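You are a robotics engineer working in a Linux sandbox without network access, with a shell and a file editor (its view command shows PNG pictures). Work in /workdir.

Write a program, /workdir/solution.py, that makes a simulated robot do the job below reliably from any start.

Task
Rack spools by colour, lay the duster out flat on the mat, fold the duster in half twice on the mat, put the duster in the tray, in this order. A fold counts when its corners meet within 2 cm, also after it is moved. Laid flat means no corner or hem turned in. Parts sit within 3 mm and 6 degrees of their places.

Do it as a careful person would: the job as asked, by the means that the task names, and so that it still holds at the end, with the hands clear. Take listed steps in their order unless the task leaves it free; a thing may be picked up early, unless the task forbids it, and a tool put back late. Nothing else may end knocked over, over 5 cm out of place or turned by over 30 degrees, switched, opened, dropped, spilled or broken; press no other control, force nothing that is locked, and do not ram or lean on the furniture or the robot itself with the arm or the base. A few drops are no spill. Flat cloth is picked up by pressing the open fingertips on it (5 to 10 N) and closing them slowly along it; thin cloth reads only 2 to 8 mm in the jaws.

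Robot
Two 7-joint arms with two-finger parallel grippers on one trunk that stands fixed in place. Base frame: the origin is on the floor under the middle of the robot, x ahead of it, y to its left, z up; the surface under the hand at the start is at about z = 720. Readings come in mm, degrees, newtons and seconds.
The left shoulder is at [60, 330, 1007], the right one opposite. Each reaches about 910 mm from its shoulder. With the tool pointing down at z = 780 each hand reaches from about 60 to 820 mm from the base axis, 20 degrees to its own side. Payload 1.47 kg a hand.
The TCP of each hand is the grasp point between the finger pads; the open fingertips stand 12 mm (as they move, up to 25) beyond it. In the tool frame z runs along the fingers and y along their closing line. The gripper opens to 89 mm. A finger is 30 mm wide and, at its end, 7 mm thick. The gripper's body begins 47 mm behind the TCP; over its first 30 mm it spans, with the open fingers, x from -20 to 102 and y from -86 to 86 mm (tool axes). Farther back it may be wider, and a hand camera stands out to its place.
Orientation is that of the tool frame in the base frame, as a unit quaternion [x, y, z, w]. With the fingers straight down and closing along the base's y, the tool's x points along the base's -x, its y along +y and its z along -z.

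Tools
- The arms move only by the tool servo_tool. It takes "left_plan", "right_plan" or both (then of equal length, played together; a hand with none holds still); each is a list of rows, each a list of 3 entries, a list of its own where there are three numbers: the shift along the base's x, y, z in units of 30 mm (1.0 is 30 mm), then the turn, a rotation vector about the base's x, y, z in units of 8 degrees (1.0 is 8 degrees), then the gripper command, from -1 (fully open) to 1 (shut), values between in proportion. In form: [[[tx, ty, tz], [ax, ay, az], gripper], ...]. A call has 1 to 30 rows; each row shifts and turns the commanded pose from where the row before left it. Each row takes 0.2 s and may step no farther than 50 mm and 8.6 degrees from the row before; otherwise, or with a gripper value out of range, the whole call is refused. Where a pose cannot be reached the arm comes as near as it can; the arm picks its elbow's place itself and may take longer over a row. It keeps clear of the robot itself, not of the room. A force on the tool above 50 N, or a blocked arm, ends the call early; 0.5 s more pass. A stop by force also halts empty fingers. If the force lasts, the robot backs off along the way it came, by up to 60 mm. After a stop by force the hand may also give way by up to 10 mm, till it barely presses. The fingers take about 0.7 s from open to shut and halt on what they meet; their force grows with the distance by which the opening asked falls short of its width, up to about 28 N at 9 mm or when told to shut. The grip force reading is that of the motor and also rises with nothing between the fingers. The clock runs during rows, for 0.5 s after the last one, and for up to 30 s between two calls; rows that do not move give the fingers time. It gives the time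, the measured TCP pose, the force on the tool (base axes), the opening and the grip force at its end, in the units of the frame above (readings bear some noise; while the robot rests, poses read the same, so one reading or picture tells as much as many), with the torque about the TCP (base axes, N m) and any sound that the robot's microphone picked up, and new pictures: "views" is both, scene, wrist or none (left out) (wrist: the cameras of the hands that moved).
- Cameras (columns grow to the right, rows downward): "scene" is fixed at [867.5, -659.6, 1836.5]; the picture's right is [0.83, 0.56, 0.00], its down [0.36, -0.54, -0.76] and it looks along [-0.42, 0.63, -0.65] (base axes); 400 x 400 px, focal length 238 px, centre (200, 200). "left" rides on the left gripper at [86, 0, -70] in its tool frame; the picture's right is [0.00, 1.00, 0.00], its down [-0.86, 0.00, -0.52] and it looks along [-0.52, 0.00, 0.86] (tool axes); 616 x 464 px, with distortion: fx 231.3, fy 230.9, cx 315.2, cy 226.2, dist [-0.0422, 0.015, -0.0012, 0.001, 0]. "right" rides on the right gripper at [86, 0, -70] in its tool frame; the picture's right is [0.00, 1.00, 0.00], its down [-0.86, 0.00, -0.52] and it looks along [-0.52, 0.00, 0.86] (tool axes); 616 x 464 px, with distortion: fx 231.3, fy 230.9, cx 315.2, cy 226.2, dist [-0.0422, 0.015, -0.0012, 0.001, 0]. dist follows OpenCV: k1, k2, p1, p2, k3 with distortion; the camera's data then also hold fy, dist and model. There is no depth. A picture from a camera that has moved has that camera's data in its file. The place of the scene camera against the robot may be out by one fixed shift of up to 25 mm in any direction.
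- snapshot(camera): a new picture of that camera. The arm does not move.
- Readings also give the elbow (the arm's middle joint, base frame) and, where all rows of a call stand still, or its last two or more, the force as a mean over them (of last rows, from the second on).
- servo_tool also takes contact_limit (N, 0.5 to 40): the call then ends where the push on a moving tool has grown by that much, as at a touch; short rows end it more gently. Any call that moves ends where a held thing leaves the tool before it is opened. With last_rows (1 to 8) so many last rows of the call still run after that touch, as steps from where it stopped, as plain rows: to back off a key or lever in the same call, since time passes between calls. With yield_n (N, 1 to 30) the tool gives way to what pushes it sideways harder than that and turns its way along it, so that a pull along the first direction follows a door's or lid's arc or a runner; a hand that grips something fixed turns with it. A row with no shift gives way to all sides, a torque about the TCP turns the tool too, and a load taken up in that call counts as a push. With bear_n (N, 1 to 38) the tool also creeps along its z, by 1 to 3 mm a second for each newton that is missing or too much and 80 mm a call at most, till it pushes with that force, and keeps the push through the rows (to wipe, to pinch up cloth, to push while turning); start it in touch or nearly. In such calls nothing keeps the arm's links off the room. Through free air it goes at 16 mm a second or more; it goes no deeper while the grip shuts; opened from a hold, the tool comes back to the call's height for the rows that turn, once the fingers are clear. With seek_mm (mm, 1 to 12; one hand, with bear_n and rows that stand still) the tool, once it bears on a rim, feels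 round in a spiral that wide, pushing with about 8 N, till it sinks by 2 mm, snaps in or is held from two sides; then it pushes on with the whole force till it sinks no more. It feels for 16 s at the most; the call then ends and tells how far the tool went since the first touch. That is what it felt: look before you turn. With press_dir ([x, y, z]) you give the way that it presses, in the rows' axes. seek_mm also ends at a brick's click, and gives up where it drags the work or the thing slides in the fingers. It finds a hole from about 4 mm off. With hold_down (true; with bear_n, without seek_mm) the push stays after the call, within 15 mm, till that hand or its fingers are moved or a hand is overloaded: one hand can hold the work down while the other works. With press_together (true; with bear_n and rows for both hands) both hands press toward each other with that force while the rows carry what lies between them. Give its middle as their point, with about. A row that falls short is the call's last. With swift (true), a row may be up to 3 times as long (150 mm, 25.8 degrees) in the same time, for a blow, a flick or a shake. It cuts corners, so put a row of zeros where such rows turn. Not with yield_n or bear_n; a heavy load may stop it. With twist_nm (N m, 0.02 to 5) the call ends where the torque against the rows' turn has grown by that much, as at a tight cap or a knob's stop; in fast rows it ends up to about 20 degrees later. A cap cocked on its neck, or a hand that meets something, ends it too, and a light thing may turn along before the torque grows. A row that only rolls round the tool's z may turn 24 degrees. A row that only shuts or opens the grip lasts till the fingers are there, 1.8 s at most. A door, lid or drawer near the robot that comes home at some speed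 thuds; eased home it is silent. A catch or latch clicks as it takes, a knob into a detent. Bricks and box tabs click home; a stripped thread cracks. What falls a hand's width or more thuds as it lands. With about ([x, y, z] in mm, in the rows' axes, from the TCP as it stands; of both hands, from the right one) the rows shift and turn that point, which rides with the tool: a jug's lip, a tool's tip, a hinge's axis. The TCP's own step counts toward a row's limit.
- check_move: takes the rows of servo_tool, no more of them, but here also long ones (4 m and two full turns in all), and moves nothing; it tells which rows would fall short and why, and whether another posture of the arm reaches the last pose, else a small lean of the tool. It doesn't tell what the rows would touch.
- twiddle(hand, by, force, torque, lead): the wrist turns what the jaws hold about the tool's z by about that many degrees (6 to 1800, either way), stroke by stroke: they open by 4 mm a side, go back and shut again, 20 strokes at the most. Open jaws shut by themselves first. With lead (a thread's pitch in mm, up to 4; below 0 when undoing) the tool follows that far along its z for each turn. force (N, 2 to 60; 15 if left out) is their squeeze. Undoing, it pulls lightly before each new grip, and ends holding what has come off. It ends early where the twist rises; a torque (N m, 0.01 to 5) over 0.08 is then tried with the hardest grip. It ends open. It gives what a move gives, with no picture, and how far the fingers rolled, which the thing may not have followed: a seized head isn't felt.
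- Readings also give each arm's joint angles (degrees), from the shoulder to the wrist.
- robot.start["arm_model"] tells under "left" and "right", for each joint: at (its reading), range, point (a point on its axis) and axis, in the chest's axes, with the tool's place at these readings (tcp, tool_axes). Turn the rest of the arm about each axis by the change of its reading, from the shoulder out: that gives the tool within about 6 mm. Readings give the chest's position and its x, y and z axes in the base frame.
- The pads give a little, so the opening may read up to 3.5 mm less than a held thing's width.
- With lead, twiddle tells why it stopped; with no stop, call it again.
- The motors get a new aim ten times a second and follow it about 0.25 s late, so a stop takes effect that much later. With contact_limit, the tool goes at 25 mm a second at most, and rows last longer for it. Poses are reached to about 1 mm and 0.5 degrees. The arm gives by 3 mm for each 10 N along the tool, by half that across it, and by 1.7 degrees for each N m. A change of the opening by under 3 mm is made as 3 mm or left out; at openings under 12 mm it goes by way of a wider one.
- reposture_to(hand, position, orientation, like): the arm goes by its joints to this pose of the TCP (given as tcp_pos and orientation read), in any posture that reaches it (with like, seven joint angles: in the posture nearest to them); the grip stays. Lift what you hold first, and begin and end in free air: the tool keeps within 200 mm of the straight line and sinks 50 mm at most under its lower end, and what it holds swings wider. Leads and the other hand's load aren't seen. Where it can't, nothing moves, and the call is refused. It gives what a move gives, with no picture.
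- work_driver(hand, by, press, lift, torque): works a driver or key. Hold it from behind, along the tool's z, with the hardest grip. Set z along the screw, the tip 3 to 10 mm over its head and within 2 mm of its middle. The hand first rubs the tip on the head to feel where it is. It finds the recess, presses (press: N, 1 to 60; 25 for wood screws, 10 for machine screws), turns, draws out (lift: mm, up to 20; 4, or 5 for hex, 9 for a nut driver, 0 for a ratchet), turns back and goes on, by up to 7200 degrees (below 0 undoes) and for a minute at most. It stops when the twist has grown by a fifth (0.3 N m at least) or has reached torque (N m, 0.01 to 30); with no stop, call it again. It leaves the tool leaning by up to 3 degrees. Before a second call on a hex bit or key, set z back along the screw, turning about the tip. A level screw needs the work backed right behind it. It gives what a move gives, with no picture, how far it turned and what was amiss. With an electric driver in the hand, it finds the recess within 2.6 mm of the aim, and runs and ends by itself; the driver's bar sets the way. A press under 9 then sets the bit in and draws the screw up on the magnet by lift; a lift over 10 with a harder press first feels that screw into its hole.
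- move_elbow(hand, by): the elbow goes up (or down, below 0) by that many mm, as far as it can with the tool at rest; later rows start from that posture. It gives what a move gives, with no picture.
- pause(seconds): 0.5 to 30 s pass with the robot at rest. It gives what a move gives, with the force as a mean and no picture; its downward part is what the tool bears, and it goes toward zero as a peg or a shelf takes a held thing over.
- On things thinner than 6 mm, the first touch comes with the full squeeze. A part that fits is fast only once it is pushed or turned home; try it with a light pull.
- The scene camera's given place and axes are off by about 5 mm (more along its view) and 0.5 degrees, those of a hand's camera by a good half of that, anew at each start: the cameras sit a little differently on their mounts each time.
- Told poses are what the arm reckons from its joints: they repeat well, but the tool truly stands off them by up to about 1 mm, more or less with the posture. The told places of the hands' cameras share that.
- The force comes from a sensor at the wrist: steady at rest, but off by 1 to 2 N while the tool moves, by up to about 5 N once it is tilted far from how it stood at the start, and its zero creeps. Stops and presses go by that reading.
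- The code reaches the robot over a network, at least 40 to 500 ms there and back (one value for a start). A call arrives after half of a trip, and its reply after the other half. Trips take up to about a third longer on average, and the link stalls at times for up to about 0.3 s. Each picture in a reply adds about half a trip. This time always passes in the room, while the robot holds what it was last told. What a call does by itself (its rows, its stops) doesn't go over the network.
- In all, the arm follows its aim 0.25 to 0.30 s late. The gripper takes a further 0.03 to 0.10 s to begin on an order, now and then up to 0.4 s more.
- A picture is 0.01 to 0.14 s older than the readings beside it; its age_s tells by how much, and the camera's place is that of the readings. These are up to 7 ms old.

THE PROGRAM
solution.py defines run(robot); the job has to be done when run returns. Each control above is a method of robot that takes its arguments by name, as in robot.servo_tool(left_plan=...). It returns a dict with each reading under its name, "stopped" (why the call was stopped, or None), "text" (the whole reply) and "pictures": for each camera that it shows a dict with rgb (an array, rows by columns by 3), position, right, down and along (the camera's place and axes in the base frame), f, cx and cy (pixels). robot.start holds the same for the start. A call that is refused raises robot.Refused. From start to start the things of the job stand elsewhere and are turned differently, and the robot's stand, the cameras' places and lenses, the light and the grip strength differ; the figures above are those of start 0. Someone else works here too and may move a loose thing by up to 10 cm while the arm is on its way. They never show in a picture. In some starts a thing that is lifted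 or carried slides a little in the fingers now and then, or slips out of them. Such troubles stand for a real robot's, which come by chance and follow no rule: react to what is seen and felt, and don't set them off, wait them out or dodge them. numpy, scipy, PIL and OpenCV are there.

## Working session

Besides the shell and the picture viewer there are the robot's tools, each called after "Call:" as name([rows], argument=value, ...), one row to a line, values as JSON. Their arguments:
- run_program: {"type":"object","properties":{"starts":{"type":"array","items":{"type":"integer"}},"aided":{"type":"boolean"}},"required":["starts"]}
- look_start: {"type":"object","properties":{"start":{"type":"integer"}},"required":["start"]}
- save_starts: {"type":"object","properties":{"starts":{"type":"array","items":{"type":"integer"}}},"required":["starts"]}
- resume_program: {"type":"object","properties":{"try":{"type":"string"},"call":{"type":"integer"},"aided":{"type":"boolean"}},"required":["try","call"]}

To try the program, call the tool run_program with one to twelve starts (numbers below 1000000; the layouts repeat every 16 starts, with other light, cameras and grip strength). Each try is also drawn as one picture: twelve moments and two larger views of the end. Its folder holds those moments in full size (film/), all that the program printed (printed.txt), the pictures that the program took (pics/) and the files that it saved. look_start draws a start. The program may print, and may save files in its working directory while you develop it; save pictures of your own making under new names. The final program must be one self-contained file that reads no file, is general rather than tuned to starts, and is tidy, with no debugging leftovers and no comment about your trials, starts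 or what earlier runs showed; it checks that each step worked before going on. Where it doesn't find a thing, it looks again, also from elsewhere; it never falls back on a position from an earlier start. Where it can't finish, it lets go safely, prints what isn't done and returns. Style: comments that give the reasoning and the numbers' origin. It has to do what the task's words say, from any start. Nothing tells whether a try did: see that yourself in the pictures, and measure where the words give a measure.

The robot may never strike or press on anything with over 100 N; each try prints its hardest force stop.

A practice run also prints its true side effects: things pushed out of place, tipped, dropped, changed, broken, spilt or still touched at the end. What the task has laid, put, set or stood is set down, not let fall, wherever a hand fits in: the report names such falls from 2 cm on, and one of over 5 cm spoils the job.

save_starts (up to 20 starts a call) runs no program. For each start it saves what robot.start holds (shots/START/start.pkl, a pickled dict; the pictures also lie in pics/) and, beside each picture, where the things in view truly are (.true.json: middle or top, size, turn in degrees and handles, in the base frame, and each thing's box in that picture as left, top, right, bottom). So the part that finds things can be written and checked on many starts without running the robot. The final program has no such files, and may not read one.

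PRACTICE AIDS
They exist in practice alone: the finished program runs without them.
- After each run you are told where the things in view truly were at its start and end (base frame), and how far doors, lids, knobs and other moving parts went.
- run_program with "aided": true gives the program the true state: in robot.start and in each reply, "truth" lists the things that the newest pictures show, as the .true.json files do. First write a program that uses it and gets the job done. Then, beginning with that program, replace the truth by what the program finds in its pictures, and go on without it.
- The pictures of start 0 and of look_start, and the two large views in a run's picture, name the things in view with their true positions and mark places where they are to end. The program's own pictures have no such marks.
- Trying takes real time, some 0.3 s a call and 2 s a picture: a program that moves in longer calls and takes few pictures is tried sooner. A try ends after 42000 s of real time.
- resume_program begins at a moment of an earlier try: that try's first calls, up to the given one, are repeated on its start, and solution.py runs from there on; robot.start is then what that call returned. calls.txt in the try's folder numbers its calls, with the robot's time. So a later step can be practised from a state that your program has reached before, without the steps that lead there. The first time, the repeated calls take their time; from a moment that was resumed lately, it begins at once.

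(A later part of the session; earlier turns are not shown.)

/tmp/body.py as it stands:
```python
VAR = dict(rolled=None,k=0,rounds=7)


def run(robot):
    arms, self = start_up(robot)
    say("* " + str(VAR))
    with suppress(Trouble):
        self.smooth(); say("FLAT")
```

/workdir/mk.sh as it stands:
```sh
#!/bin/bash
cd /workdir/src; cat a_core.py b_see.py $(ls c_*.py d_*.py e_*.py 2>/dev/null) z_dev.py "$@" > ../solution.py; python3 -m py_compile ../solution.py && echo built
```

```bash
cd /workdir && cat src/a_core.py src/b_see.py
```

```text
from collections import namedtuple
from contextlib import suppress
from itertools import combinations

import numpy as np
import cv2
from scipy.optimize import least_squares, linear_sum_assignment
from scipy.spatial.transform import Rotation as Rot

L, R = HANDS = ("left", "right")
SIDE = {L: 1.0, R: -1.0}
OTHER = {L: R, R: L}
SHOULDER = {L: np.array([60.0, 330.0, 1007.0]), R: np.array([60.0, -330.0, 1007.0])}
DOWN = Rot.from_quat([0, 1, 0, 0])
OPEN = 89.0
TABLE_Z = 720.0
MAT_Z = 723.0
SQUARE = np.array([[-1.0, -1.0], [1.0, -1.0], [1.0, 1.0], [-1.0, 1.0]])


class Trouble(Exception):
    """A step did not work out; the caller lets go, looks again and decides anew."""


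def V(*a):
    return np.array(a, float)


def norm(v):
    return float(np.linalg.norm(v))


def unit(v):
    return np.asarray(v, float) / (norm(v) + 1e-12)


def perp(v):
    return V(-v[1], v[0])


def heading(v):
    return float(np.degrees(np.arctan2(v[1], v[0])))


def direction(deg):
    return V(np.cos(np.radians(deg)), np.sin(np.radians(deg)))


def wrap(deg):
    return (deg + 180) % 360 - 180


def attitude(yaw, lean=(0, 0)):
    """Tool orientation. yaw: the heading the hand camera looks to. lean: the way (xy) and degrees the fingertips swing out."""
    return Rot.from_rotvec([lean[1], -lean[0], 0], degrees=True) * Rot.from_euler("z", yaw, degrees=True) * DOWN


def azimuth(h, p):
    return heading(np.asarray(p[:2]) - SHOULDER[h][:2])


def wind(h, yaw, p):
    """The yaw's value within the one turn that the last joint allows; its stop lies where the camera faces the shoulder."""
    return azimuth(h, p) + (yaw - azimuth(h, p)) % 360 - (0 if h == L else 360)


def yaw_room(h, yaw, p):
    """Degrees left between this (wound) yaw and the last joint's nearer stop."""
    rel = (yaw - azimuth(h, p)) * SIDE[h]
    return min(rel, 360 - rel) - 5


def stretch_of(h, p, lean):
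    """Shoulder to wrist, mm. The wrist lies 247 mm up the tool and 76 mm toward the shoulder; 648 is the arm's full stretch."""
    z = attitude(0, lean).apply([0, 0, 1])
    w = np.asarray(p, float) - 247 * z - SHOULDER[h]
    return norm(w - 76 * unit(w - (w @ z) * z))


def lean_for(h, p, along=None, base=(0, 0), limit=628):
    """The least outward lean (only along the given line, if any) that brings p within reach."""
    out = unit(np.asarray(p[:2], float) - SHOULDER[h][:2])
    if along is not None:
        out = along * np.sign(along @ out)
    for a in range(0, 81, 2):
        lean = base + out * a
        if stretch_of(h, p, lean) <= limit:
            break
    return lean


def tip_length(w):
    """How far the fingertips stand beyond the TCP; the linkage swings them forward as they shut."""
    return float(np.interp(w, [0, 36, 50, 70, 84, 89], [26, 25, 23.5, 19.7, 15, 12]))


def tips_at(xy, z, yaw, lean, w):
    """The aim that puts the middle of the fingertips over xy and their lowest edge at z."""
    ax = attitude(yaw, lean).as_matrix()
    tip = ax[:, 2] * tip_length(w)
    low = abs(ax[2, 0]) * 15 + abs(ax[2, 1]) * (w / 2 + 7)
    return dict(p=V(xy[0] - tip[0], xy[1] - tip[1], z + low - tip[2]), yaw=yaw, lean=V(*lean), w=w)


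def apart(a, b):
    """The room between two hands (place, yaw, lean), each taken as two balls: its body and its camera."""
    a, b = (pose[:3] + attitude(pose[3], pose[4:6]).apply([[0, 0, -60], [75, 0, -60]]) for pose in (a, b))
    return (np.linalg.norm(a[:, None] - b, axis=2) - np.add.outer((60, 30), (60, 30))).min()


class Arms:
    """Moves the hands through lists of aims, and keeps the newest readings and pictures."""

    def __init__(self, robot):
        self.robot = robot
        self.last = robot.pause(seconds=0.5)
        self.pictures = dict(robot.start["pictures"])
        self.mount = {h: np.zeros(6) for h in HANDS}
        self.asked = {h: 0.0 if self.gap(h) < 12 else self.gap(h) for h in HANDS}
        self.rack = None

    def view(self, h):
        return View(self.pictures[h], self.mount[h])

    def pos(self, h):
        return V(*self.last[h + "_tcp_pos"])

    def rot(self, h):
        return Rot.from_quat(self.last[h + "_orientation"])

    def gap(self, h):
        return self.last[h + "_grip_width"]

    def force(self, h):
        return V(*self.last[h + "_ft_force"])

    def tips(self, h):
        return self.pos(h) + self.rot(h).apply([0, 0, tip_length(self.gap(h))])

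    def yaw_lean(self, h):
        z = self.rot(h).apply([0, 0, 1])
        lean = unit(z[:2]) * np.degrees(np.arccos(np.clip(-z[2], -1, 1)))
        yaw = heading((attitude(0, lean) * DOWN.inv()).inv().apply(self.rot(h).apply([-1, 0, 0])))
        by_joint = azimuth(h, self.pos(h)) + (180 + self.last[h + "_joint angles"][6]) * SIDE[h]
        return by_joint + wrap(yaw - by_joint), lean

    def call(self, name, **kw):
        reply = getattr(self.robot, name)(**kw)
        self.pictures.update(reply.get("pictures") or {})
        if name not in ("snapshot", "check_move"):
            self.last = reply
        return reply

    def room(self, p, yaw, lean, w):
        """How far a hand's body stays above the height of the tray's rim, and all of the hand from the filled rack."""
        if self.rack is None:
            return 99.0
        rail = [[x, y * (55 + 0.35 * w), -47] for x in (-20, 20) for y in (-1, 1)]
        camera = [[x, y, z] for x in (60, 102) for y in (-20, 20) for z in (-47, -90)]
        tips = [[x, y * (w / 2 + 7), tip_length(w)] for x in (-15, 15) for y in (-1, 1)]
        pts = p + attitude(yaw, lean).apply(rail + camera + tips)
        a, b = self.rack
        foot = a + np.outer(np.clip((pts - a) @ unit(b - a), 0, norm(b - a)), unit(b - a))
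        aside = np.linalg.norm((pts - foot)[:, :2], axis=1)
        return min(pts[:-4, 2].min() - TRAY_RIM_Z, np.maximum(aside - 30, pts[:, 2] - a[2]).min())

    def rows(self, legs, step, turn):
        """A leg maps hands to aims: p (place), z (height), d (shift), yaw, lean, w (opening); "rows" and "step" slow it."""
        path = {h: [np.r_[self.pos(h), self.yaw_lean(h)[0], self.yaw_lean(h)[1], self.asked[h]]] for h in HANDS}
        for leg in legs:
            goal, n = {}, leg.get("rows", 1)
            for h in HANDS:
                g, aim = path[h][-1].copy(), leg.get(h, {})
                g[:3] = aim.get("p", g[:3]) + aim.get("d", 0)
                g[2], g[3], g[4:6], g[6] = aim.get("z", g[2]), aim.get("yaw", g[3]), aim.get("lean", g[4:6]), aim.get("w", g[6])
                e = g - path[h][-1]
                n = max(n, int(np.ceil(norm(e[:3]) / leg.get("step", step))), int(np.ceil((abs(e[3]) + norm(e[4:6])) / turn)))
                goal[h] = g
            for h in HANDS:
                path[h] += list(np.linspace(path[h][-1], goal[h], n + 1)[1:])
        rows = {h: [] for h in HANDS if any(h in leg for leg in legs)}
        for h in rows:
            rooms = [min(self.room(a[:3], a[3], a[4:6], a[6]), apart(a, b)) for a, b in zip(path[h], path[OTHER[h]])]
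            if min(rooms) < 8: log("   ~ room", _state["n"] + 2, h, round(rooms[0]), round(min(rooms)), path[h][np.argmin(rooms)].round().tolist())  # dev
            if min(rooms) < min(rooms[0], 1) - 1:
                raise Trouble("a hand has no room for its move")
            for a, b in zip(path[h], path[h][1:]):
                spin = (attitude(b[3], b[4:6]) * attitude(a[3], a[4:6]).inv()).as_rotvec(degrees=True)
                rows[h].append([((b - a)[:3] / 30).tolist(), (spin / 8).tolist(), float(np.clip(1 - 2 * b[6] / OPEN, -1, 1))])
        return rows

    def move(self, *legs, step=40.0, turn=8.0, views="none", may_stop=False, **options):
        """Plays the legs. A stop or a pose out of reach raises Trouble, unless a stop is what the move is for."""
        rows = self.rows(legs, step, turn)
        total = len(next(iter(rows.values())))
        for i in range(0, total, 30):
            plan = {h + "_plan": rows[h][i:i + 30] for h in rows}
            reply = self.call("servo_tool", views=views if i + 30 >= total else "none", **plan, **options)
            short = "out of reach" in reply["text"]
            for h in rows:
                self.asked[h] = (1 - plan[h + "_plan"][-1][2]) * OPEN / 2
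                if (short or reply["stopped"]) and abs(self.asked[h] - self.gap(h)) > 8 and self.asked[h] > 0:
                    self.asked[h] = self.gap(h) if self.gap(h) > 12 else 0.0
            if short or (reply["stopped"] and not may_stop):
                raise Trouble(reply["stopped"] or "out of reach")
            if reply["stopped"]:
                break
        return reply

    def travel(self, *legs, **options):
        """A quick move through free air; the still row at its end stops it from cutting the corner."""
        return self.move(*legs, {h: {} for h in HANDS if any(h in leg for leg in legs)}, step=100, turn=22, swift=True, **options)

    def tidy(self, h):
        """In high, free air: puts right an elbow that has drifted aside or a wrist that has turned over; either would soon meet a joint's stop."""
        joints, p = self.last[h + "_joint angles"], self.pos(h)
        if abs(joints[2]) > 60 or abs(joints[4]) > 75:
            like = [-SIDE[h] * azimuth(h, p), 10, 0, 100, 0, 75, wrap((self.yaw_lean(h)[0] - azimuth(h, p)) * SIDE[h] - 180)]
            with suppress(self.robot.Refused):
                self.call("reposture_to", hand=h, position=p.tolist(), orientation=self.rot(h).as_quat().tolist(), like=like)
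            log("   tidy", h, joints, self.last[h + "_joint angles"])  # dev

    def withdraw(self):
        """Opens both hands and lifts them clear, as far as they get."""
        for h in HANDS:
            with suppress(Trouble):
                self.move({h: dict(w=max(self.gap(h), 40))}, {h: dict(z=max(self.pos(h)[2], 930), lean=lean_for(h, V(*self.pos(h)[:2], 930)))})
            if self.pos(h)[2] > 880:
                self.tidy(h)


def level(xy, z):
    xy = np.asarray(xy, float)
    return np.concatenate([xy, np.full(xy.shape[:-1] + (1,), z)], -1)


class View:
    """One picture with its camera: maps between pixels and the base frame."""

    def __init__(self, pic, mount=(0, 0, 0, 0, 0, 0)):
        """mount: how far the camera sits off its told place, in its own axes: three shifts (mm), three turns (degrees)."""
        self.rgb = np.asarray(pic["rgb"])
        told = np.array([pic["right"], pic["down"], pic["along"]], float)
        self.eye = V(*pic["position"]) + V(*mount[:3]) @ told
        self.axes = Rot.from_rotvec(mount[3:], degrees=True).as_matrix().T @ told
        self.K = np.array([[pic["f"], 0, pic["cx"] - 0.5], [0, pic.get("fy", pic["f"]), pic["cy"] - 0.5], [0, 0, 1.0]])
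        self.dist = np.array(pic.get("dist", np.zeros(5)), float)

    def pixels(self, pts):
        q = (np.asarray(pts, float) - self.eye) @ self.axes.T
        depth = np.maximum(q[..., 2], 1e-6)
        x, y = q[..., 0] / depth, q[..., 1] / depth
        outside = x * x + y * y > 4.0
        x, y = np.where(outside, 3.0, x), np.where(outside, 3.0, y)
        r2 = x * x + y * y
        k1, k2, p1, p2, k3 = self.dist
        k = 1 + r2 * (k1 + r2 * (k2 + r2 * k3))
        u = x * k + 2 * p1 * x * y + p2 * (r2 + 2 * x * x)
        v = y * k + p1 * (r2 + 2 * y * y) + 2 * p2 * x * y
        return np.stack([self.K[0, 0] * u + self.K[0, 2], self.K[1, 1] * v + self.K[1, 2]], -1)

    def rays(self, px):
        n = cv2.undistortPointsIter(np.asarray(px, float).reshape(-1, 1, 2), self.K, self.dist, None, None, (3, 20, 1e-9)).reshape(-1, 2)
        return np.c_[n, np.ones(len(n))] @ self.axes

    def on_plane(self, px, z):
        d = self.rays(px)
        return self.eye + d * ((z - self.eye[2]) / d[:, 2])[:, None]

    def sample(self, pts):
        """The colours at these points of the room (an array of rows by columns by 3), and which of them the picture shows."""
        px = self.pixels(pts).astype(np.float32)
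        return cv2.remap(self.rgb, px, None, cv2.INTER_CUBIC), cv2.remap(self.clear(), px, None, cv2.INTER_LINEAR) == 255

    def clear(self):
        """Pixels that the hand's own open fingers and body leave free."""
        v, u = np.indices(self.rgb.shape[:2])
        du, dv = abs(u - self.K[0, 2]), v - self.K[1, 2]
        return ((dv < 35) | ((du < 66) & (dv < 170))).astype(np.uint8) * 255


class Plan:
    """A grid on a level z, rows along x and columns along y, onto which pictures are redrawn as seen from straight above."""

    def __init__(self, centre, half, z, scale=1.0):
        half = np.broadcast_to(half, 2)
        self.z, self.scale = z, scale
        self.origin = np.asarray(centre[:2], float) - half
        self.xy = np.stack(np.meshgrid(*[self.origin[i] + scale * np.arange(int(2 * half[i] / scale) + 1) for i in (0, 1)], indexing="ij"), -1)

    def draw(self, view):
        """The picture on this grid, and where it shows anything."""
        return view.sample(level(self.xy, self.z))

    def mm(self, col_row):
        return self.origin + self.scale * np.asarray(col_row, float)[..., ::-1]

    def cell(self, xy):
        return ((np.asarray(xy, float)[..., :2] - self.origin) / self.scale)[..., ::-1]


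def yellowness(rgb):
    c = rgb.astype(np.float32) + 4
    return (c[..., 0] + c[..., 1] - 2 * c[..., 2]) / c.sum(-1)


def largest(mask):
    n, label, stats, _ = cv2.connectedComponentsWithStats(mask.astype(np.uint8))
    return label == 1 + np.argmax(stats[1:, 4]) if n > 1 else mask


class Outline:
    """The duster's shape on the table, from one or two pictures."""

    def __init__(self, views, mat, z=724.5):
        self.views, self.shapes = views, []
        self.plan = plan = Plan(mat[:2] + V(0, 170), (320, 440), z)
        on_mat = abs(plan.xy - mat[:2]).max(-1) < 176
        for view in views:
            rgb, clear = plan.draw(view)
            soft = cv2.GaussianBlur(rgb, (0, 0), 1.0)
            yellow = yellowness(soft)
            sheen = cv2.erode(((yellow > 0.28) | (on_mat & (yellow > 0.05))).astype(np.uint8), np.ones((5, 5))) > 0
            self.shapes.append((clear & ((yellow > 0.28) | sheen) & (soft[..., 1] > 0.62 * soft[..., 0]), clear))
        votes, seen = np.sum(self.shapes, 0)
        mask = cv2.morphologyEx(((votes == seen) & (seen > 0)).astype(np.uint8), cv2.MORPH_OPEN, np.ones((3, 3)))
        rims = cv2.findContours(mask, cv2.RETR_EXTERNAL, cv2.CHAIN_APPROX_NONE)[0]
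        if not rims or max(map(cv2.contourArea, rims)) < 3000:
            raise Trouble("the duster is not in view")
        rim = max(rims, key=cv2.contourArea)
        self.mask = cv2.drawContours(np.zeros_like(mask), [rim], -1, 1, -1)
        self.area = float(self.mask.sum())
        self.whole = not np.any(cv2.dilate(self.mask, np.ones((7, 7))) & (seen == 0))
        self.centre = plan.xy[self.mask > 0].mean(0)
        self.depth = cv2.distanceTransform(self.mask, cv2.DIST_L2, 5)
        self.rim = plan.mm(rim[:, 0])
        self.polygon = plan.mm(cv2.approxPolyDP(rim, 6.0, True)[:, 0])
        if cv2.contourArea(self.polygon.astype(np.float32), True) < 0:
            self.polygon = self.polygon[::-1]

    def inside(self, xy):
        """How far a point lies within the outline, 0 if outside."""
        c, r = np.round(self.plan.cell(xy)).astype(int)
        return float(self.depth[r, c]) if 0 <= r < self.depth.shape[0] and 0 <= c < self.depth.shape[1] else 0.0

    def wedge(self, tip, radius=40):
        """The way into the cloth from a point of the rim, and the angle that the cloth fills there."""
        pts = self.plan.xy[self.mask > 0]
        near = pts[np.linalg.norm(pts - tip, axis=1) < radius]
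        return unit(near.mean(0) - tip), len(near) / (np.pi * radius ** 2) * 360

    def corners(self):
        """The four rim points that span the most: near right, far right, far left, near left."""
        hull = cv2.approxPolyDP(cv2.convexHull(self.rim.astype(np.float32)), 1.5, True)[:, 0].astype(float)
        quads = hull[np.array(list(combinations(range(len(hull)), 4)))]
        d1, d2 = quads[:, 2] - quads[:, 0], quads[:, 3] - quads[:, 1]
        quad = quads[np.argmax(abs(d1[:, 0] * d2[:, 1] - d1[:, 1] * d2[:, 0]))]
        quad = quad[np.argsort([heading(c - quad.mean(0)) for c in quad])]
        return np.roll(quad, -np.argmax([np.sum(np.roll(quad, -k, 0) * SQUARE) for k in range(4)]), 0)

    def tips(self):
        """The same four corners of a nearly open duster, also where one only peeps out from a pleat: the sharp bends near the diagonals."""
        disc = cv2.getStructuringElement(cv2.MORPH_ELLIPSE, (33, 33)).astype(np.float32)
        col, row = self.plan.cell(self.rim).round().astype(int).T
        angle = cv2.filter2D(self.mask.astype(np.float32), -1, disc * 360 / disc.sum())[row, col]
        box = cv2.boxPoints(cv2.minAreaRect(self.rim.astype(np.float32)))
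        rim, ways = self.rim - box.mean(0), [unit(max(box - box.mean(0), key=lambda c: c @ way)) for way in SQUARE]
        return np.array([self.rim[np.argmin(angle + 2 * abs(rim @ perp(u)) - rim @ u)] for u in ways])

    def best_corner(self, cost=lambda c: 0):
        """The rim point most like a true corner: square close up and farther in, and standing well out. With the way in from it."""
        def fault(c):
            return abs(self.wedge(c, 12)[1] - 100) + abs(self.wedge(c, 26)[1] - 90) - 0.25 * norm(c - self.centre) + cost(c)
        tip = min(map(self.sharpen, self.polygon), key=fault)
        return tip, self.wedge(tip, 26)[0]

    def sharpen(self, rough):
        """The very tip of the bend near this point of the rim."""
        inward = self.wedge(rough, 26)[0]
        return min(self.rim[np.linalg.norm(self.rim - rough, axis=1) < 10], key=lambda c: c @ inward)

    def frame(self):
        """Where the straight lines along the four sides cross, how far the rim stays from each crossing, and the deepest dent in each side."""
        quad, lines, dents = self.corners(), [], []
        for a, b in zip(quad, np.roll(quad, -1, 0)):
            i, j = sorted(np.linalg.norm(self.rim - c, axis=1).argmin() for c in (a, b))
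            arc = min(self.rim[i:j], np.r_[self.rim[j:], self.rim[:i]], key=len)
            u = unit(b - a)
            along, inward = ((arc - a) @ np.c_[u, perp(u)]).T
            side = keep = (along > 12) & (along < norm(b - a) - 12)
            if side.sum() < 20:
                raise Trouble("the duster has no four sides")
            for _ in range(4):
                line = np.polyfit(along[keep], inward[keep], 1)
                off = inward - np.polyval(line, along)
                keep = side & (off < np.percentile(off[side], 60) + 0.5)
            lines.append((a + perp(u) * line[1], u + perp(u) * line[0]))
            dents.append(off[side].max())
        quad = np.array([p + d * np.linalg.solve(np.c_[d, -e], q - p)[0] for (p, d), (q, e) in zip(lines, np.roll(lines, 1, 0))])
        return quad, np.linalg.norm(self.rim - quad[:, None], axis=2).min(1), V(*dents)

    def lift(self, tip):
        """How high a tip stands: the more slantwise from within a camera sees it, the farther out it appears."""
        out, near = unit(tip - self.centre), np.linalg.norm(self.plan.xy - tip, axis=2) < 30
        sights = [((tip - view.eye[:2]) @ out / (view.eye[2] - self.plan.z), np.sort(self.plan.xy[largest(shape & near)] @ out)[-4])
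                  for view, (shape, clear) in zip(self.views, self.shapes) if clear[near].all() and shape[near].sum() > 50]
        return np.polyfit(*np.transpose(sights), 1)[0] if len(sights) > 1 else 0.0

    def layers(self):
        """For a folded duster, on the two sides that meet at its near right corner: how far the top ends short, and the width across."""
        tip, found = self.corners()[0], []
        for end, sign in zip(self.corners()[[1, 3]], (1, -1)):
            u = unit(end - tip)
            along, across = (self.rim - tip) @ u, (self.rim - tip) @ perp(u)
            near = (along > 15) & (along < 75) & (abs(across) < 20)
            slope, shift = np.polyfit(along[near], across[near], 1)
            p, u = tip + perp(u) * shift, unit(u + perp(u) * slope)
            inward, steps = perp(u) * sign, []
            along, across = np.arange(15, 61.0)[:, None, None], np.arange(40.0)[:, None]
            for slope in np.arange(-0.2, 0.11, 0.05):
                xy = p + along * u + (across + slope * along) * inward
                grey = self.views[0].sample(level(xy, self.plan.z + 1))[0][..., :2].mean((0, 2))
                beyond = np.r_[grey[8:], [grey[-1]] * 4]
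                rise = (grey[4:] - grey[:-4] - 0.5 * (beyond - grey[4:]).clip(0)) / grey[4:]
                steps += [(r, at) for r, at in zip(rise, across[2:-2, 0]) if at + slope * 60 > 6]
            rise, at = max(steps)
            depth = (self.rim[abs((self.rim - p) @ u - 35) < 10] - p) @ inward
            found.append((at if rise > 0.028 else 0.0, np.median(depth[depth > 70]) - np.median(depth[depth < 70])))
        return np.array(found).T
```

```bash
cd /workdir && cat src/c_bench.py src/z_dev.py src/r9.py src/r10.py; cat dev/s.sh; cat dev/cv.sh
```

```text
RIM_Z = MAT_Z - 1.5


def blueness(rgb):
    c = rgb.astype(np.float32) + 4
    return (c[..., 2] - c[..., 0]) / c.sum(-1)


def rough_mat(views):
    """The big blue square on the table: x, y, turn and half side, good to some millimetres. None if it isn't seen whole."""
    plan = Plan((600, 0), (400, 700), MAT_Z, 3.0)
    mask = np.zeros(plan.xy.shape[:2], bool)
    for view in views:
        rgb, clear = plan.draw(view)
        blue = cv2.GaussianBlur(blueness(rgb), (0, 0), 1.0)
        mask |= clear & (blue > np.median(blue[clear]) + 0.08) & (rgb[..., 1] > rgb[..., 0])
    mask = cv2.morphologyEx(mask.astype(np.uint8), cv2.MORPH_OPEN, np.ones((9, 9)))
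    for rim in sorted(cv2.findContours(mask, cv2.RETR_EXTERNAL, cv2.CHAIN_APPROX_NONE)[0], key=cv2.contourArea, reverse=True):
        centre, size, turn = cv2.minAreaRect(plan.mm(rim[:, 0]).astype(np.float32))
        if 300 < min(size) and max(size) < 1.1 * min(size) and 9 * cv2.contourArea(rim) > 0.7 * size[0] * size[1]:
            return V(*centre, (turn + 45) % 90 - 45, np.mean(size) / 2)
    return None


def mat_edges(view, mat):
    """Pixels on the mat's four sides, with the side's number. Mat and table differ most in red."""
    across = np.arange(-14, 14.1, 0.5)
    found = []
    for side in range(4):
        out = direction(mat[2] + 90 * side)
        xy = mat[:2] + np.arange(15 - mat[3], mat[3] - 14, 10)[:, None, None] * perp(out) + (mat[3] + across)[:, None] * out
        rgb, clear = view.sample(level(xy, RIM_Z))
        red = cv2.blur(rgb[..., 0].astype(np.float32), (3, 1))
        for i in np.flatnonzero(clear.all(1)):
            k = 8 + np.argmax(red[i, 12:-4] - red[i, 4:-12])
            inner, outer = rgb[i, k - 8:k - 5].mean(0), rgb[i, k + 6:k + 9].mean(0)
            if outer[0] > 1.4 * inner[0] and blueness(inner) > blueness(outer) + 0.08 and yellowness(outer) < 0.2:
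                share = np.clip((red[i, k - 6:k + 7] - inner[0]) / (outer[0] - inner[0]), 0, 1)
                found.append((*view.pixels(level(xy[i, k] + out * 0.5 * (6.5 - share.sum()), RIM_Z)), side))
    return np.array(found).reshape(-1, 3)


def fit_mounts(shots, mat):
    """The two cameras' mounts and the mat that make its sides fall together in all pictures. shots: (hand, picture)."""
    edges = [mat_edges(View(pic), mat) for _, pic in shots]

    def misses(q):
        out = [q[:12] / np.tile([3, 3, 3, 0.4, 0.4, 0.4], 2)]
        for (h, pic), e in zip(shots, edges):
            if len(e):
                xy = View(pic, q[:12].reshape(2, 6)[HANDS.index(h)]).on_plane(e[:, :2], RIM_Z)[:, :2]
                out.append(np.sum((xy - q[12:14]) * direction(q[14] + 90 * e[:, 2]).T, 1) - q[15])
        return np.concatenate(out)
    fit = least_squares(misses, np.r_[np.zeros(12), mat], loss="soft_l1", f_scale=0.7, diff_step=1e-4)
    miss = abs(fit.fun[12:])
    log("calibration", np.round(fit.x, 2).tolist(), [len(e) for e in edges], np.percentile(miss, [50, 90]).round(2))  # dev
    if len(miss) < 200 or np.median(miss) > 1.0:
        raise Trouble("the mat's sides do not agree between the pictures")
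    return dict(zip(HANDS, fit.x[:12].reshape(2, 6))), fit.x[12:]


def look_from(arms, places):
    """places: hand -> (x, y, z, yaw). The still rows let the arm come to rest, as a picture is older than its pose."""
    aims = {}
    for h, (*p, yaw) in places.items():
        room = np.clip((yaw - azimuth(h, p)) * SIDE[h], 20, 340)
        aims[h] = dict(p=V(*p), yaw=azimuth(h, p) + room * SIDE[h], lean=lean_for(h, p), w=OPEN)
    arms.travel(aims, {h: {} for h in aims} | {"rows": 4}, views="wrist")
    for h in places:
        if places[h][2] > 990:
            arms.tidy(h)
    return [arms.view(h) for h in places]


def find_mat(arms):
    """Finds the mat and, from its sides as seen from three ways and heights, how the hand cameras truly sit."""
    for x, y in ((480, 0), (520, 200), (520, -200)):
        mat = rough_mat(look_from(arms, {h: (x, y + 200 * SIDE[h], 1130, 0) for h in HANDS}))
        if mat is not None:
            break
    else:
        raise Trouble("no mat is in sight")
    shots = [(h, arms.pictures[h]) for h in HANDS]
    for ahead, aside, z, yaw in ((10, 160, 1000, 170), (-30, 130, 880, 270)):
        look_from(arms, {h: (mat[0] + ahead, mat[1] + aside * SIDE[h], z, yaw * SIDE[h]) for h in HANDS})
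        shots += [(h, arms.pictures[h]) for h in HANDS]
    arms.mount, mat = fit_mounts(shots, mat)
    return mat


TRAY_SIDE, TRAY_RIM_Z = 225.0, 742.0


def tray_in(view, mat):
    """The red square in this picture, drawn at the height of its rim: x, y and turn. None if it isn't seen whole."""
    plan = Plan(mat[:2] + V(50, 250), (330, 450), TRAY_RIM_Z, 1.5)
    rgb, clear = plan.draw(view)
    c = cv2.GaussianBlur(rgb, (0, 0), 1.0).astype(np.float32) + 4
    red = clear & (c[..., 0] - c[..., 1] > 0.28 * c.sum(-1))
    for rim in cv2.findContours(red.astype(np.uint8), cv2.RETR_EXTERNAL, cv2.CHAIN_APPROX_NONE)[0]:
        centre, size, turn = cv2.minAreaRect(plan.mm(rim[:, 0]).astype(np.float32))
        if max(abs(V(*size) - TRAY_SIDE)) < 25:
            return V(*centre, (turn + 45) % 90 - 45)
    return None


def look_down(arms, xy, z):
    """The left camera's picture of this spot from nearly straight above."""
    return look_from(arms, {L: (xy[0], xy[1] + 30, z, 90)})[0]


def find_tray(arms, mat):
    """From straight above only the rim shows in the tray's outline, so a first sight from anywhere is followed by one from there."""
    for place in ((60, 300), (0, 150), (0, 450), (100, 0)):
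        tray = tray_in(look_down(arms, mat[:2] + place, 1080), mat)
        if tray is not None and (tray := tray_in(look_down(arms, tray, 980), mat)) is not None:
            say(f"tray {tray.round(1)}")  # dev
            return tray
    raise Trouble("the tray is not in sight")


def from_tray(tray, xy):
    """How far points lie from the tray's middle along its sides, whichever way is farther; 105 mm is its inner wall."""
    d = np.asarray(xy, float) - tray[:2]
    return np.maximum(abs(d @ direction(tray[2])), abs(d @ direction(tray[2] + 90)))


# ---- development hooks
import json, time
_T0 = time.time()
VAR = {}
_state = dict(n=0, truth=None, arms=None)


def log(*a):
    with open("log.txt", "a") as f:
        print(*a, file=f)


def _save(name, p, truth):
    open("p" + name + ".png", "wb").write(cv2.imencode(".png", np.asarray(p["rgb"])[:, :, ::-1])[1].tobytes())
    d = {k: (v.tolist() if hasattr(v, "tolist") else v) for k, v in p.items() if k != "rgb"}
    d["truth"] = truth
    d["mount"] = _state["arms"].mount.get(name.split("_")[1], np.zeros(6)).tolist()
    d["tag"] = _state.get("tag", "")
    json.dump(d, open("p" + name + ".json", "w"))


_call = Arms.call


def _traced(self, name, **kw):
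    r = _call(self, name, **kw)
    _state["n"] += 1
    _state["arms"] = self
    if r.get("pictures"):
        _state["truth"] = r.get("truth")
        for c, p in r["pictures"].items():
            _save(f"{_state['n'] + 1:03d}_{c}", p, r.get("truth"))
    if name not in ("snapshot", "check_move"):
        extra = [l for l in r["text"].split("\n") if not l.startswith(("left_", "right_", "chest", "t:", "left joints", "right joints", "stops so far"))]
        if extra and extra[0] != "taken":
            log("   !", _state["n"] + 1, " ".join(extra)[:300])
    return r


Arms.call = _traced


def truth(name, src=None):
    return [x for x in (src or _state["truth"] or []) if x["name"] == name]


def say(tag, hands=()):
    a = _state["arms"]
    s = f"[{_state['n'] + 1} t={a.last['t']:.0f}] {tag}"
    for h in hands:
        y, l = a.yaw_lean(h)
        s += f" | {h[0]} {np.round(a.pos(h)).astype(int).tolist()} y{y:.0f} l{l[0]:.0f},{l[1]:.0f} F{a.last[h + '_ft_force']} g{a.gap(h)}"
    log(s)


def say_cloth(tag, o=None):
    d = truth("duster")
    s = f"{tag}" + (f" area {o.area / 1000:.1f}" if o is not None else "")
    if d:
        d = d[0]
        s += f" open {d['lies_open']} top {d['top_z']:.0f} " + str([[int(v) for v in c] for c in d["own_corners"]]).replace(" ", "")
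    say(s)


def say_spool(tag):
    a = _state["arms"]
    s = tag
    for t in (_state["truth"] or []):
        if t["name"] == "spool" and "centre" in t and norm(V(*t["centre"]) - a.pos(R)) < 45:
            s += f" true {(V(*t['centre']) - a.pos(R)).round(1)} tilt {t.get('tilt')}"
    say(s + f" g{a.gap(R)}")


def say_joints():
    a = _state["arms"]
    log("   joints", *[np.round(a.last[h + "_joint angles"]).astype(int).tolist() for h in HANDS])


def peek(tag):
    _state["arms"].call("snapshot", camera="scene")
    say_cloth(tag)


def run(robot):
    arms = Arms(robot)
    _state["arms"] = arms  # dev
    left = ["rack the spools by colour", "lay the duster flat, fold it twice and put it in the tray"]
    try:
        mat = find_mat(arms)
        duster, spools = Duster(arms, mat), Spools(arms, mat)
        duster.park(L)
        if spools.rack_all():
            say("SPOOLS True")  # dev
            left.pop(0)
            arms.rack = [spools.pegs[i][0] + V(0, 0, SPOOL_H) for i in (0, -1)]
            log("rack", [c.round(1).tolist() for c in arms.rack])  # dev
            if duster.fold_and_stow(8):
                say("DUSTER True")  # dev
                left.pop(0)
    except (Trouble, robot.Refused) as trouble:
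        print("Stopped:", trouble)
    arms.withdraw()
    print("Not done: " + "; ".join(left) if left else "Done.")


def run(robot):
    arms = Arms(robot)
    _state["arms"] = arms  # dev
    mat = find_mat(arms)
    duster = Duster(arms, mat)
    arms.rack = [V(mat[0] + dx, mat[1] - 230, 790) for dx in (-150, 160)]
    say(f"DUSTER {duster.fold_and_stow(2)}")
    arms.withdraw()
#!/bin/bash
python3 /workdir/dev/sm.py "$@" | sed 's/ ~[0-9]* [LR] -*[0-9]* -*[0-9]*//g; s/![0-9]* stopped in row [0-9]* (\([a-z]*\) hand): the held thing left the[ to]*/!slip\1 /g; s/ pk@[0-9]*=/ pk/g'
#!/bin/bash
cd /workdir; (echo "VAR = dict($2)"; cat dev/x/$1.py) > /tmp/body.py; dev/res2.sh ${3:-099} /tmp/body.py
```

```bash
cd /workdir && sed -n 258,293p src/c_cloth.py; cat dev/res2.sh; ls dev dev/x; cat dev/sm.py
```

```text
            tries, swapped, least = tries - 1, False, least - 8
        raise Trouble("the duster stays bunched")

    def take_across(self, tip, inward):
        """The right hand pinches a corner with its fingers closing along the diagonal."""
        self.pinch(R, tip + inward * 29, heading(perp(inward)), 48, inward * 4)

    def take_apex(self):
        """Two corners lie at the triangle's apex: swings the upper one aside about the held corner and pinches it."""
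        first = self.glance(R, "triangle")
        apex = first.rim[np.argmax(first.rim[:, 0])]
        hem = apex - self.arms.tips(L)[:2]
        back, hem = np.clip(norm(hem) - 180, 55, 90), unit(hem)
        spot = apex - hem * back - perp(hem) * 45
        clear = 0
        for k in range(3):
            start = spot + perp(hem) * clear
            self.drag({R: Stroke(start, start + perp(hem) * (60 if k == 0 else 40), 0)})
            o = self.glance(R, "drawn")
            tip = o.sharpen(o.rim[np.argmax(o.rim @ (perp(hem) + 0.5 * hem))])
            clear = np.linalg.norm(first.rim - tip, axis=1).min()
            say(f"advance {clear:.0f} {o.wedge(tip, 26)[1]:.0f}")  # dev
            if clear > 30 - 10 * k:
                return self.take_across(tip, o.wedge(tip)[0])
        raise Trouble("the upper corner does not come free")

    def spread(self):
        """Lifts the duster by the two neighbouring corners that the hands hold, and lays it out away from the robot."""
        arms, mat = self.arms, self.mat
        grip, edge = arms.tips(L)[:2], (arms.tips(L) - arms.tips(R))[:2]
        span, turn = norm(edge) - 10, 87 - heading(edge)
        yaw = {h: arms.yaw_lean(h)[0] for h in HANDS}

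        def both(xy, height, part, up):
            across = direction(87 - turn * (1 - part))
            at = {L: xy, R: xy - across * span}
#!/bin/bash
# res2.sh RUN body.py : solution for resume_program on any start of that run (calibration picked by the lens)
cd /workdir
python3 - "$@" <<'P'
import sys,re,glob,json
r,body=sys.argv[1:3]; T={}
for d in glob.glob(f'runs/{r}_start*'):
    L=open(d+'/log.txt').read()
    c=eval(re.search(r'calibration (\[.*?\])',L).group(1)); t=[float(x) for x in re.search(r'\] tray \[(.*?)\]',L).group(1).split()]
    T[int(d.split('start')[-1])]=(c,t,json.load(open(sorted(glob.glob(d+'/p*_scene.json'))[0]))['position']) if glob.glob(d+'/p*_scene.json') else (c,t,[0,0,0])
def key(tr): return tr
T=[(c,t,key(tr)) for c,t,tr in T.values()]
open('src/_res.py','w').write(f'''

def start_up(robot):
    arms = Arms(robot)
    _state["arms"] = arms
    arms.call("snapshot", camera="scene")
    now = V(*arms.pictures["scene"]["position"])
    c, t, _ = min({T}, key=lambda e: norm(now - e[2]))
    q = V(*c)
    log("calibration", q.tolist())
    arms.mount = dict(zip(HANDS, q[:12].reshape(2, 6)))
    cloth = Duster(arms, q[12:])
    cloth.tray = V(*t)
    say(f"tray {{cloth.tray}}")
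    arms.rack = [V(cloth.mat[0] + dx, cloth.mat[1] - 230, 790) for dx in (-150, 160)]
    return arms, cloth


def K(tag):
    _state["arms"].call("snapshot", camera="scene")
    d = truth("duster")[0]
    c = np.array(d["own_corners"])
    say(f"* {{tag}} {{np.linalg.norm(c[:, None] - c, axis=2).max():.0f}} top{{d['top_z'] - 723:.0f}} " + str((c - c[np.argmin(c[:, 2])]).round().astype(int).tolist()).replace(" ", ""))
'''+open(body).read())
P
./mk.sh _res.py
dev:
a_core_081.py
apx.py
ax.py
b1.py
b_see_090.py
b_see_096.py
base.py
c_cloth_056.py
c_cloth_065.py
c_cloth_070.py
c_cloth_071.py
c_cloth_072.py
c_cloth_081.py
c_cloth_085.py
c_cloth_086.py
c_cloth_087.py
c_cloth_088.py
c_cloth_089.py
c_cloth_090.py
c_cloth_096.py
c_cloth_099.py
c_cloth_119.py
c_cloth_122.py
c_cloth_126.py
ca.py
cr.py
crop.py
cu.py
cv.sh
e1.py
e13.py
e14.py
e15.py
e16.py
e17.py
e18.py
e19.py
e2.py
e20.py
e21.py
e22.py
e3.py
e4.py
e5.py
e6.py
e7.py
e8.py
e9.py
f1s.py
fg.py
first.py
fo.py
g1.py
k.sh
k0.py
kk.sh
km.py
kv.py
lf.py
lg.sh
lp.py
mk.sh
mont.py
nl.py
off.py
ol.py
pk.py
prim.py
r.sh
raw.py
rem.py
res.sh
res2.sh
s.sh
seq.sh
sm.py
t1.py
t2.py
t3.py
t4.py
t5.py
t6.py
t7.py
t8.py
t9.py
tk.py
top.py
tray.py
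trl.py
v
vis.py
wc.py
wide.py
x
zoom.py

dev/x:
a1.py
b1.py
c1.py
c2.py
c3.py
c4.py
f1.py
h1.py
k1.py
k2.py
l1.py
p1.py
u1.py
u2.py
u3.py
w1.py
w2.py
import sys,re,glob
# compact log: sm.py RUN [starts]
r=sys.argv[1]; ds=[f'runs/{r}_start{s}' for s in sys.argv[2:]] or sorted(glob.glob(f'runs/{r}_start*'),key=lambda d:int(d.split('start')[-1]))
for d in ds:
    out=f"== {d.split('start')[-1]}:"
    for l in open(d+'/log.txt'):
        m=re.match(r'\[(\d+) t=\d+\] (.*)',l)
        if not m:
            if l.startswith('   !') and 'changed by as much' not in l: out+=' !'+re.sub(r'\s+',' ',l[4:])[:60].strip()
            if l.startswith('   ~'): out+=' ~'+' '.join(l.split()[2:6]).replace('right','R').replace('left','L')
            continue
        n,t=m.groups(); op=re.search(r'open ([\d.]+)',t); op=op.group(1).lstrip('0') if op else ''
        if t.startswith('found'): out+=f'\n  @{n} {op}'
        elif t.startswith('tip'): out+=' len'+t.split('length ')[1]
        elif t.startswith('pinch'): out+=' g'+'/'.join(re.findall(r' g([\d.]+)',t))
        elif t.startswith('span'): out+=' '+t.replace(' ','')
        elif t.startswith('triangle'): out+=f' tri@{n}'
        elif t.startswith('advance'): out+=' adv'+t.split()[1]
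        elif t.startswith('LOOK'): out+=f' @{n}={op}'
        elif t.startswith('sides'): out+='/f'+str(round(float(t.split('fault ')[1])))
        elif t.startswith('pair'): out+=' p'+(t[5:] if '(' not in t else ''.join(re.findall(r'\d',t)))
        elif t.startswith('layers'): out+=' '+re.sub(r'\s+',' ',t[7:]).replace('. ',' ').replace('.]',']').replace('[ ','[').replace(' over ','')
        elif t.startswith('width'): out+='({}x{})'.format(*re.findall(r'\d+',t)[:2])
        elif t.startswith('roll'): out+=' roll'+t.split()[2]
        elif t.startswith('fold 1'): out+=f' F1@{n}'
        elif t.startswith('packet'):
            c=eval(t[t.index('[['):]) if '[[' in t else None
            import numpy as np
            out+=f' pk@{n}'+(f'={max(np.linalg.norm(np.subtract(a,b)) for a in c for b in c):.0f}' if c else '')
        elif t.startswith('TROUBLE'): out+=' X('+t[8:].split(' |')[0].replace('the ','')[:32]+')'
        elif t.startswith(('FLAT','DUSTER','SPOOLS','*')): out+=' '+t.split(' |')[0]
    print(out)
```

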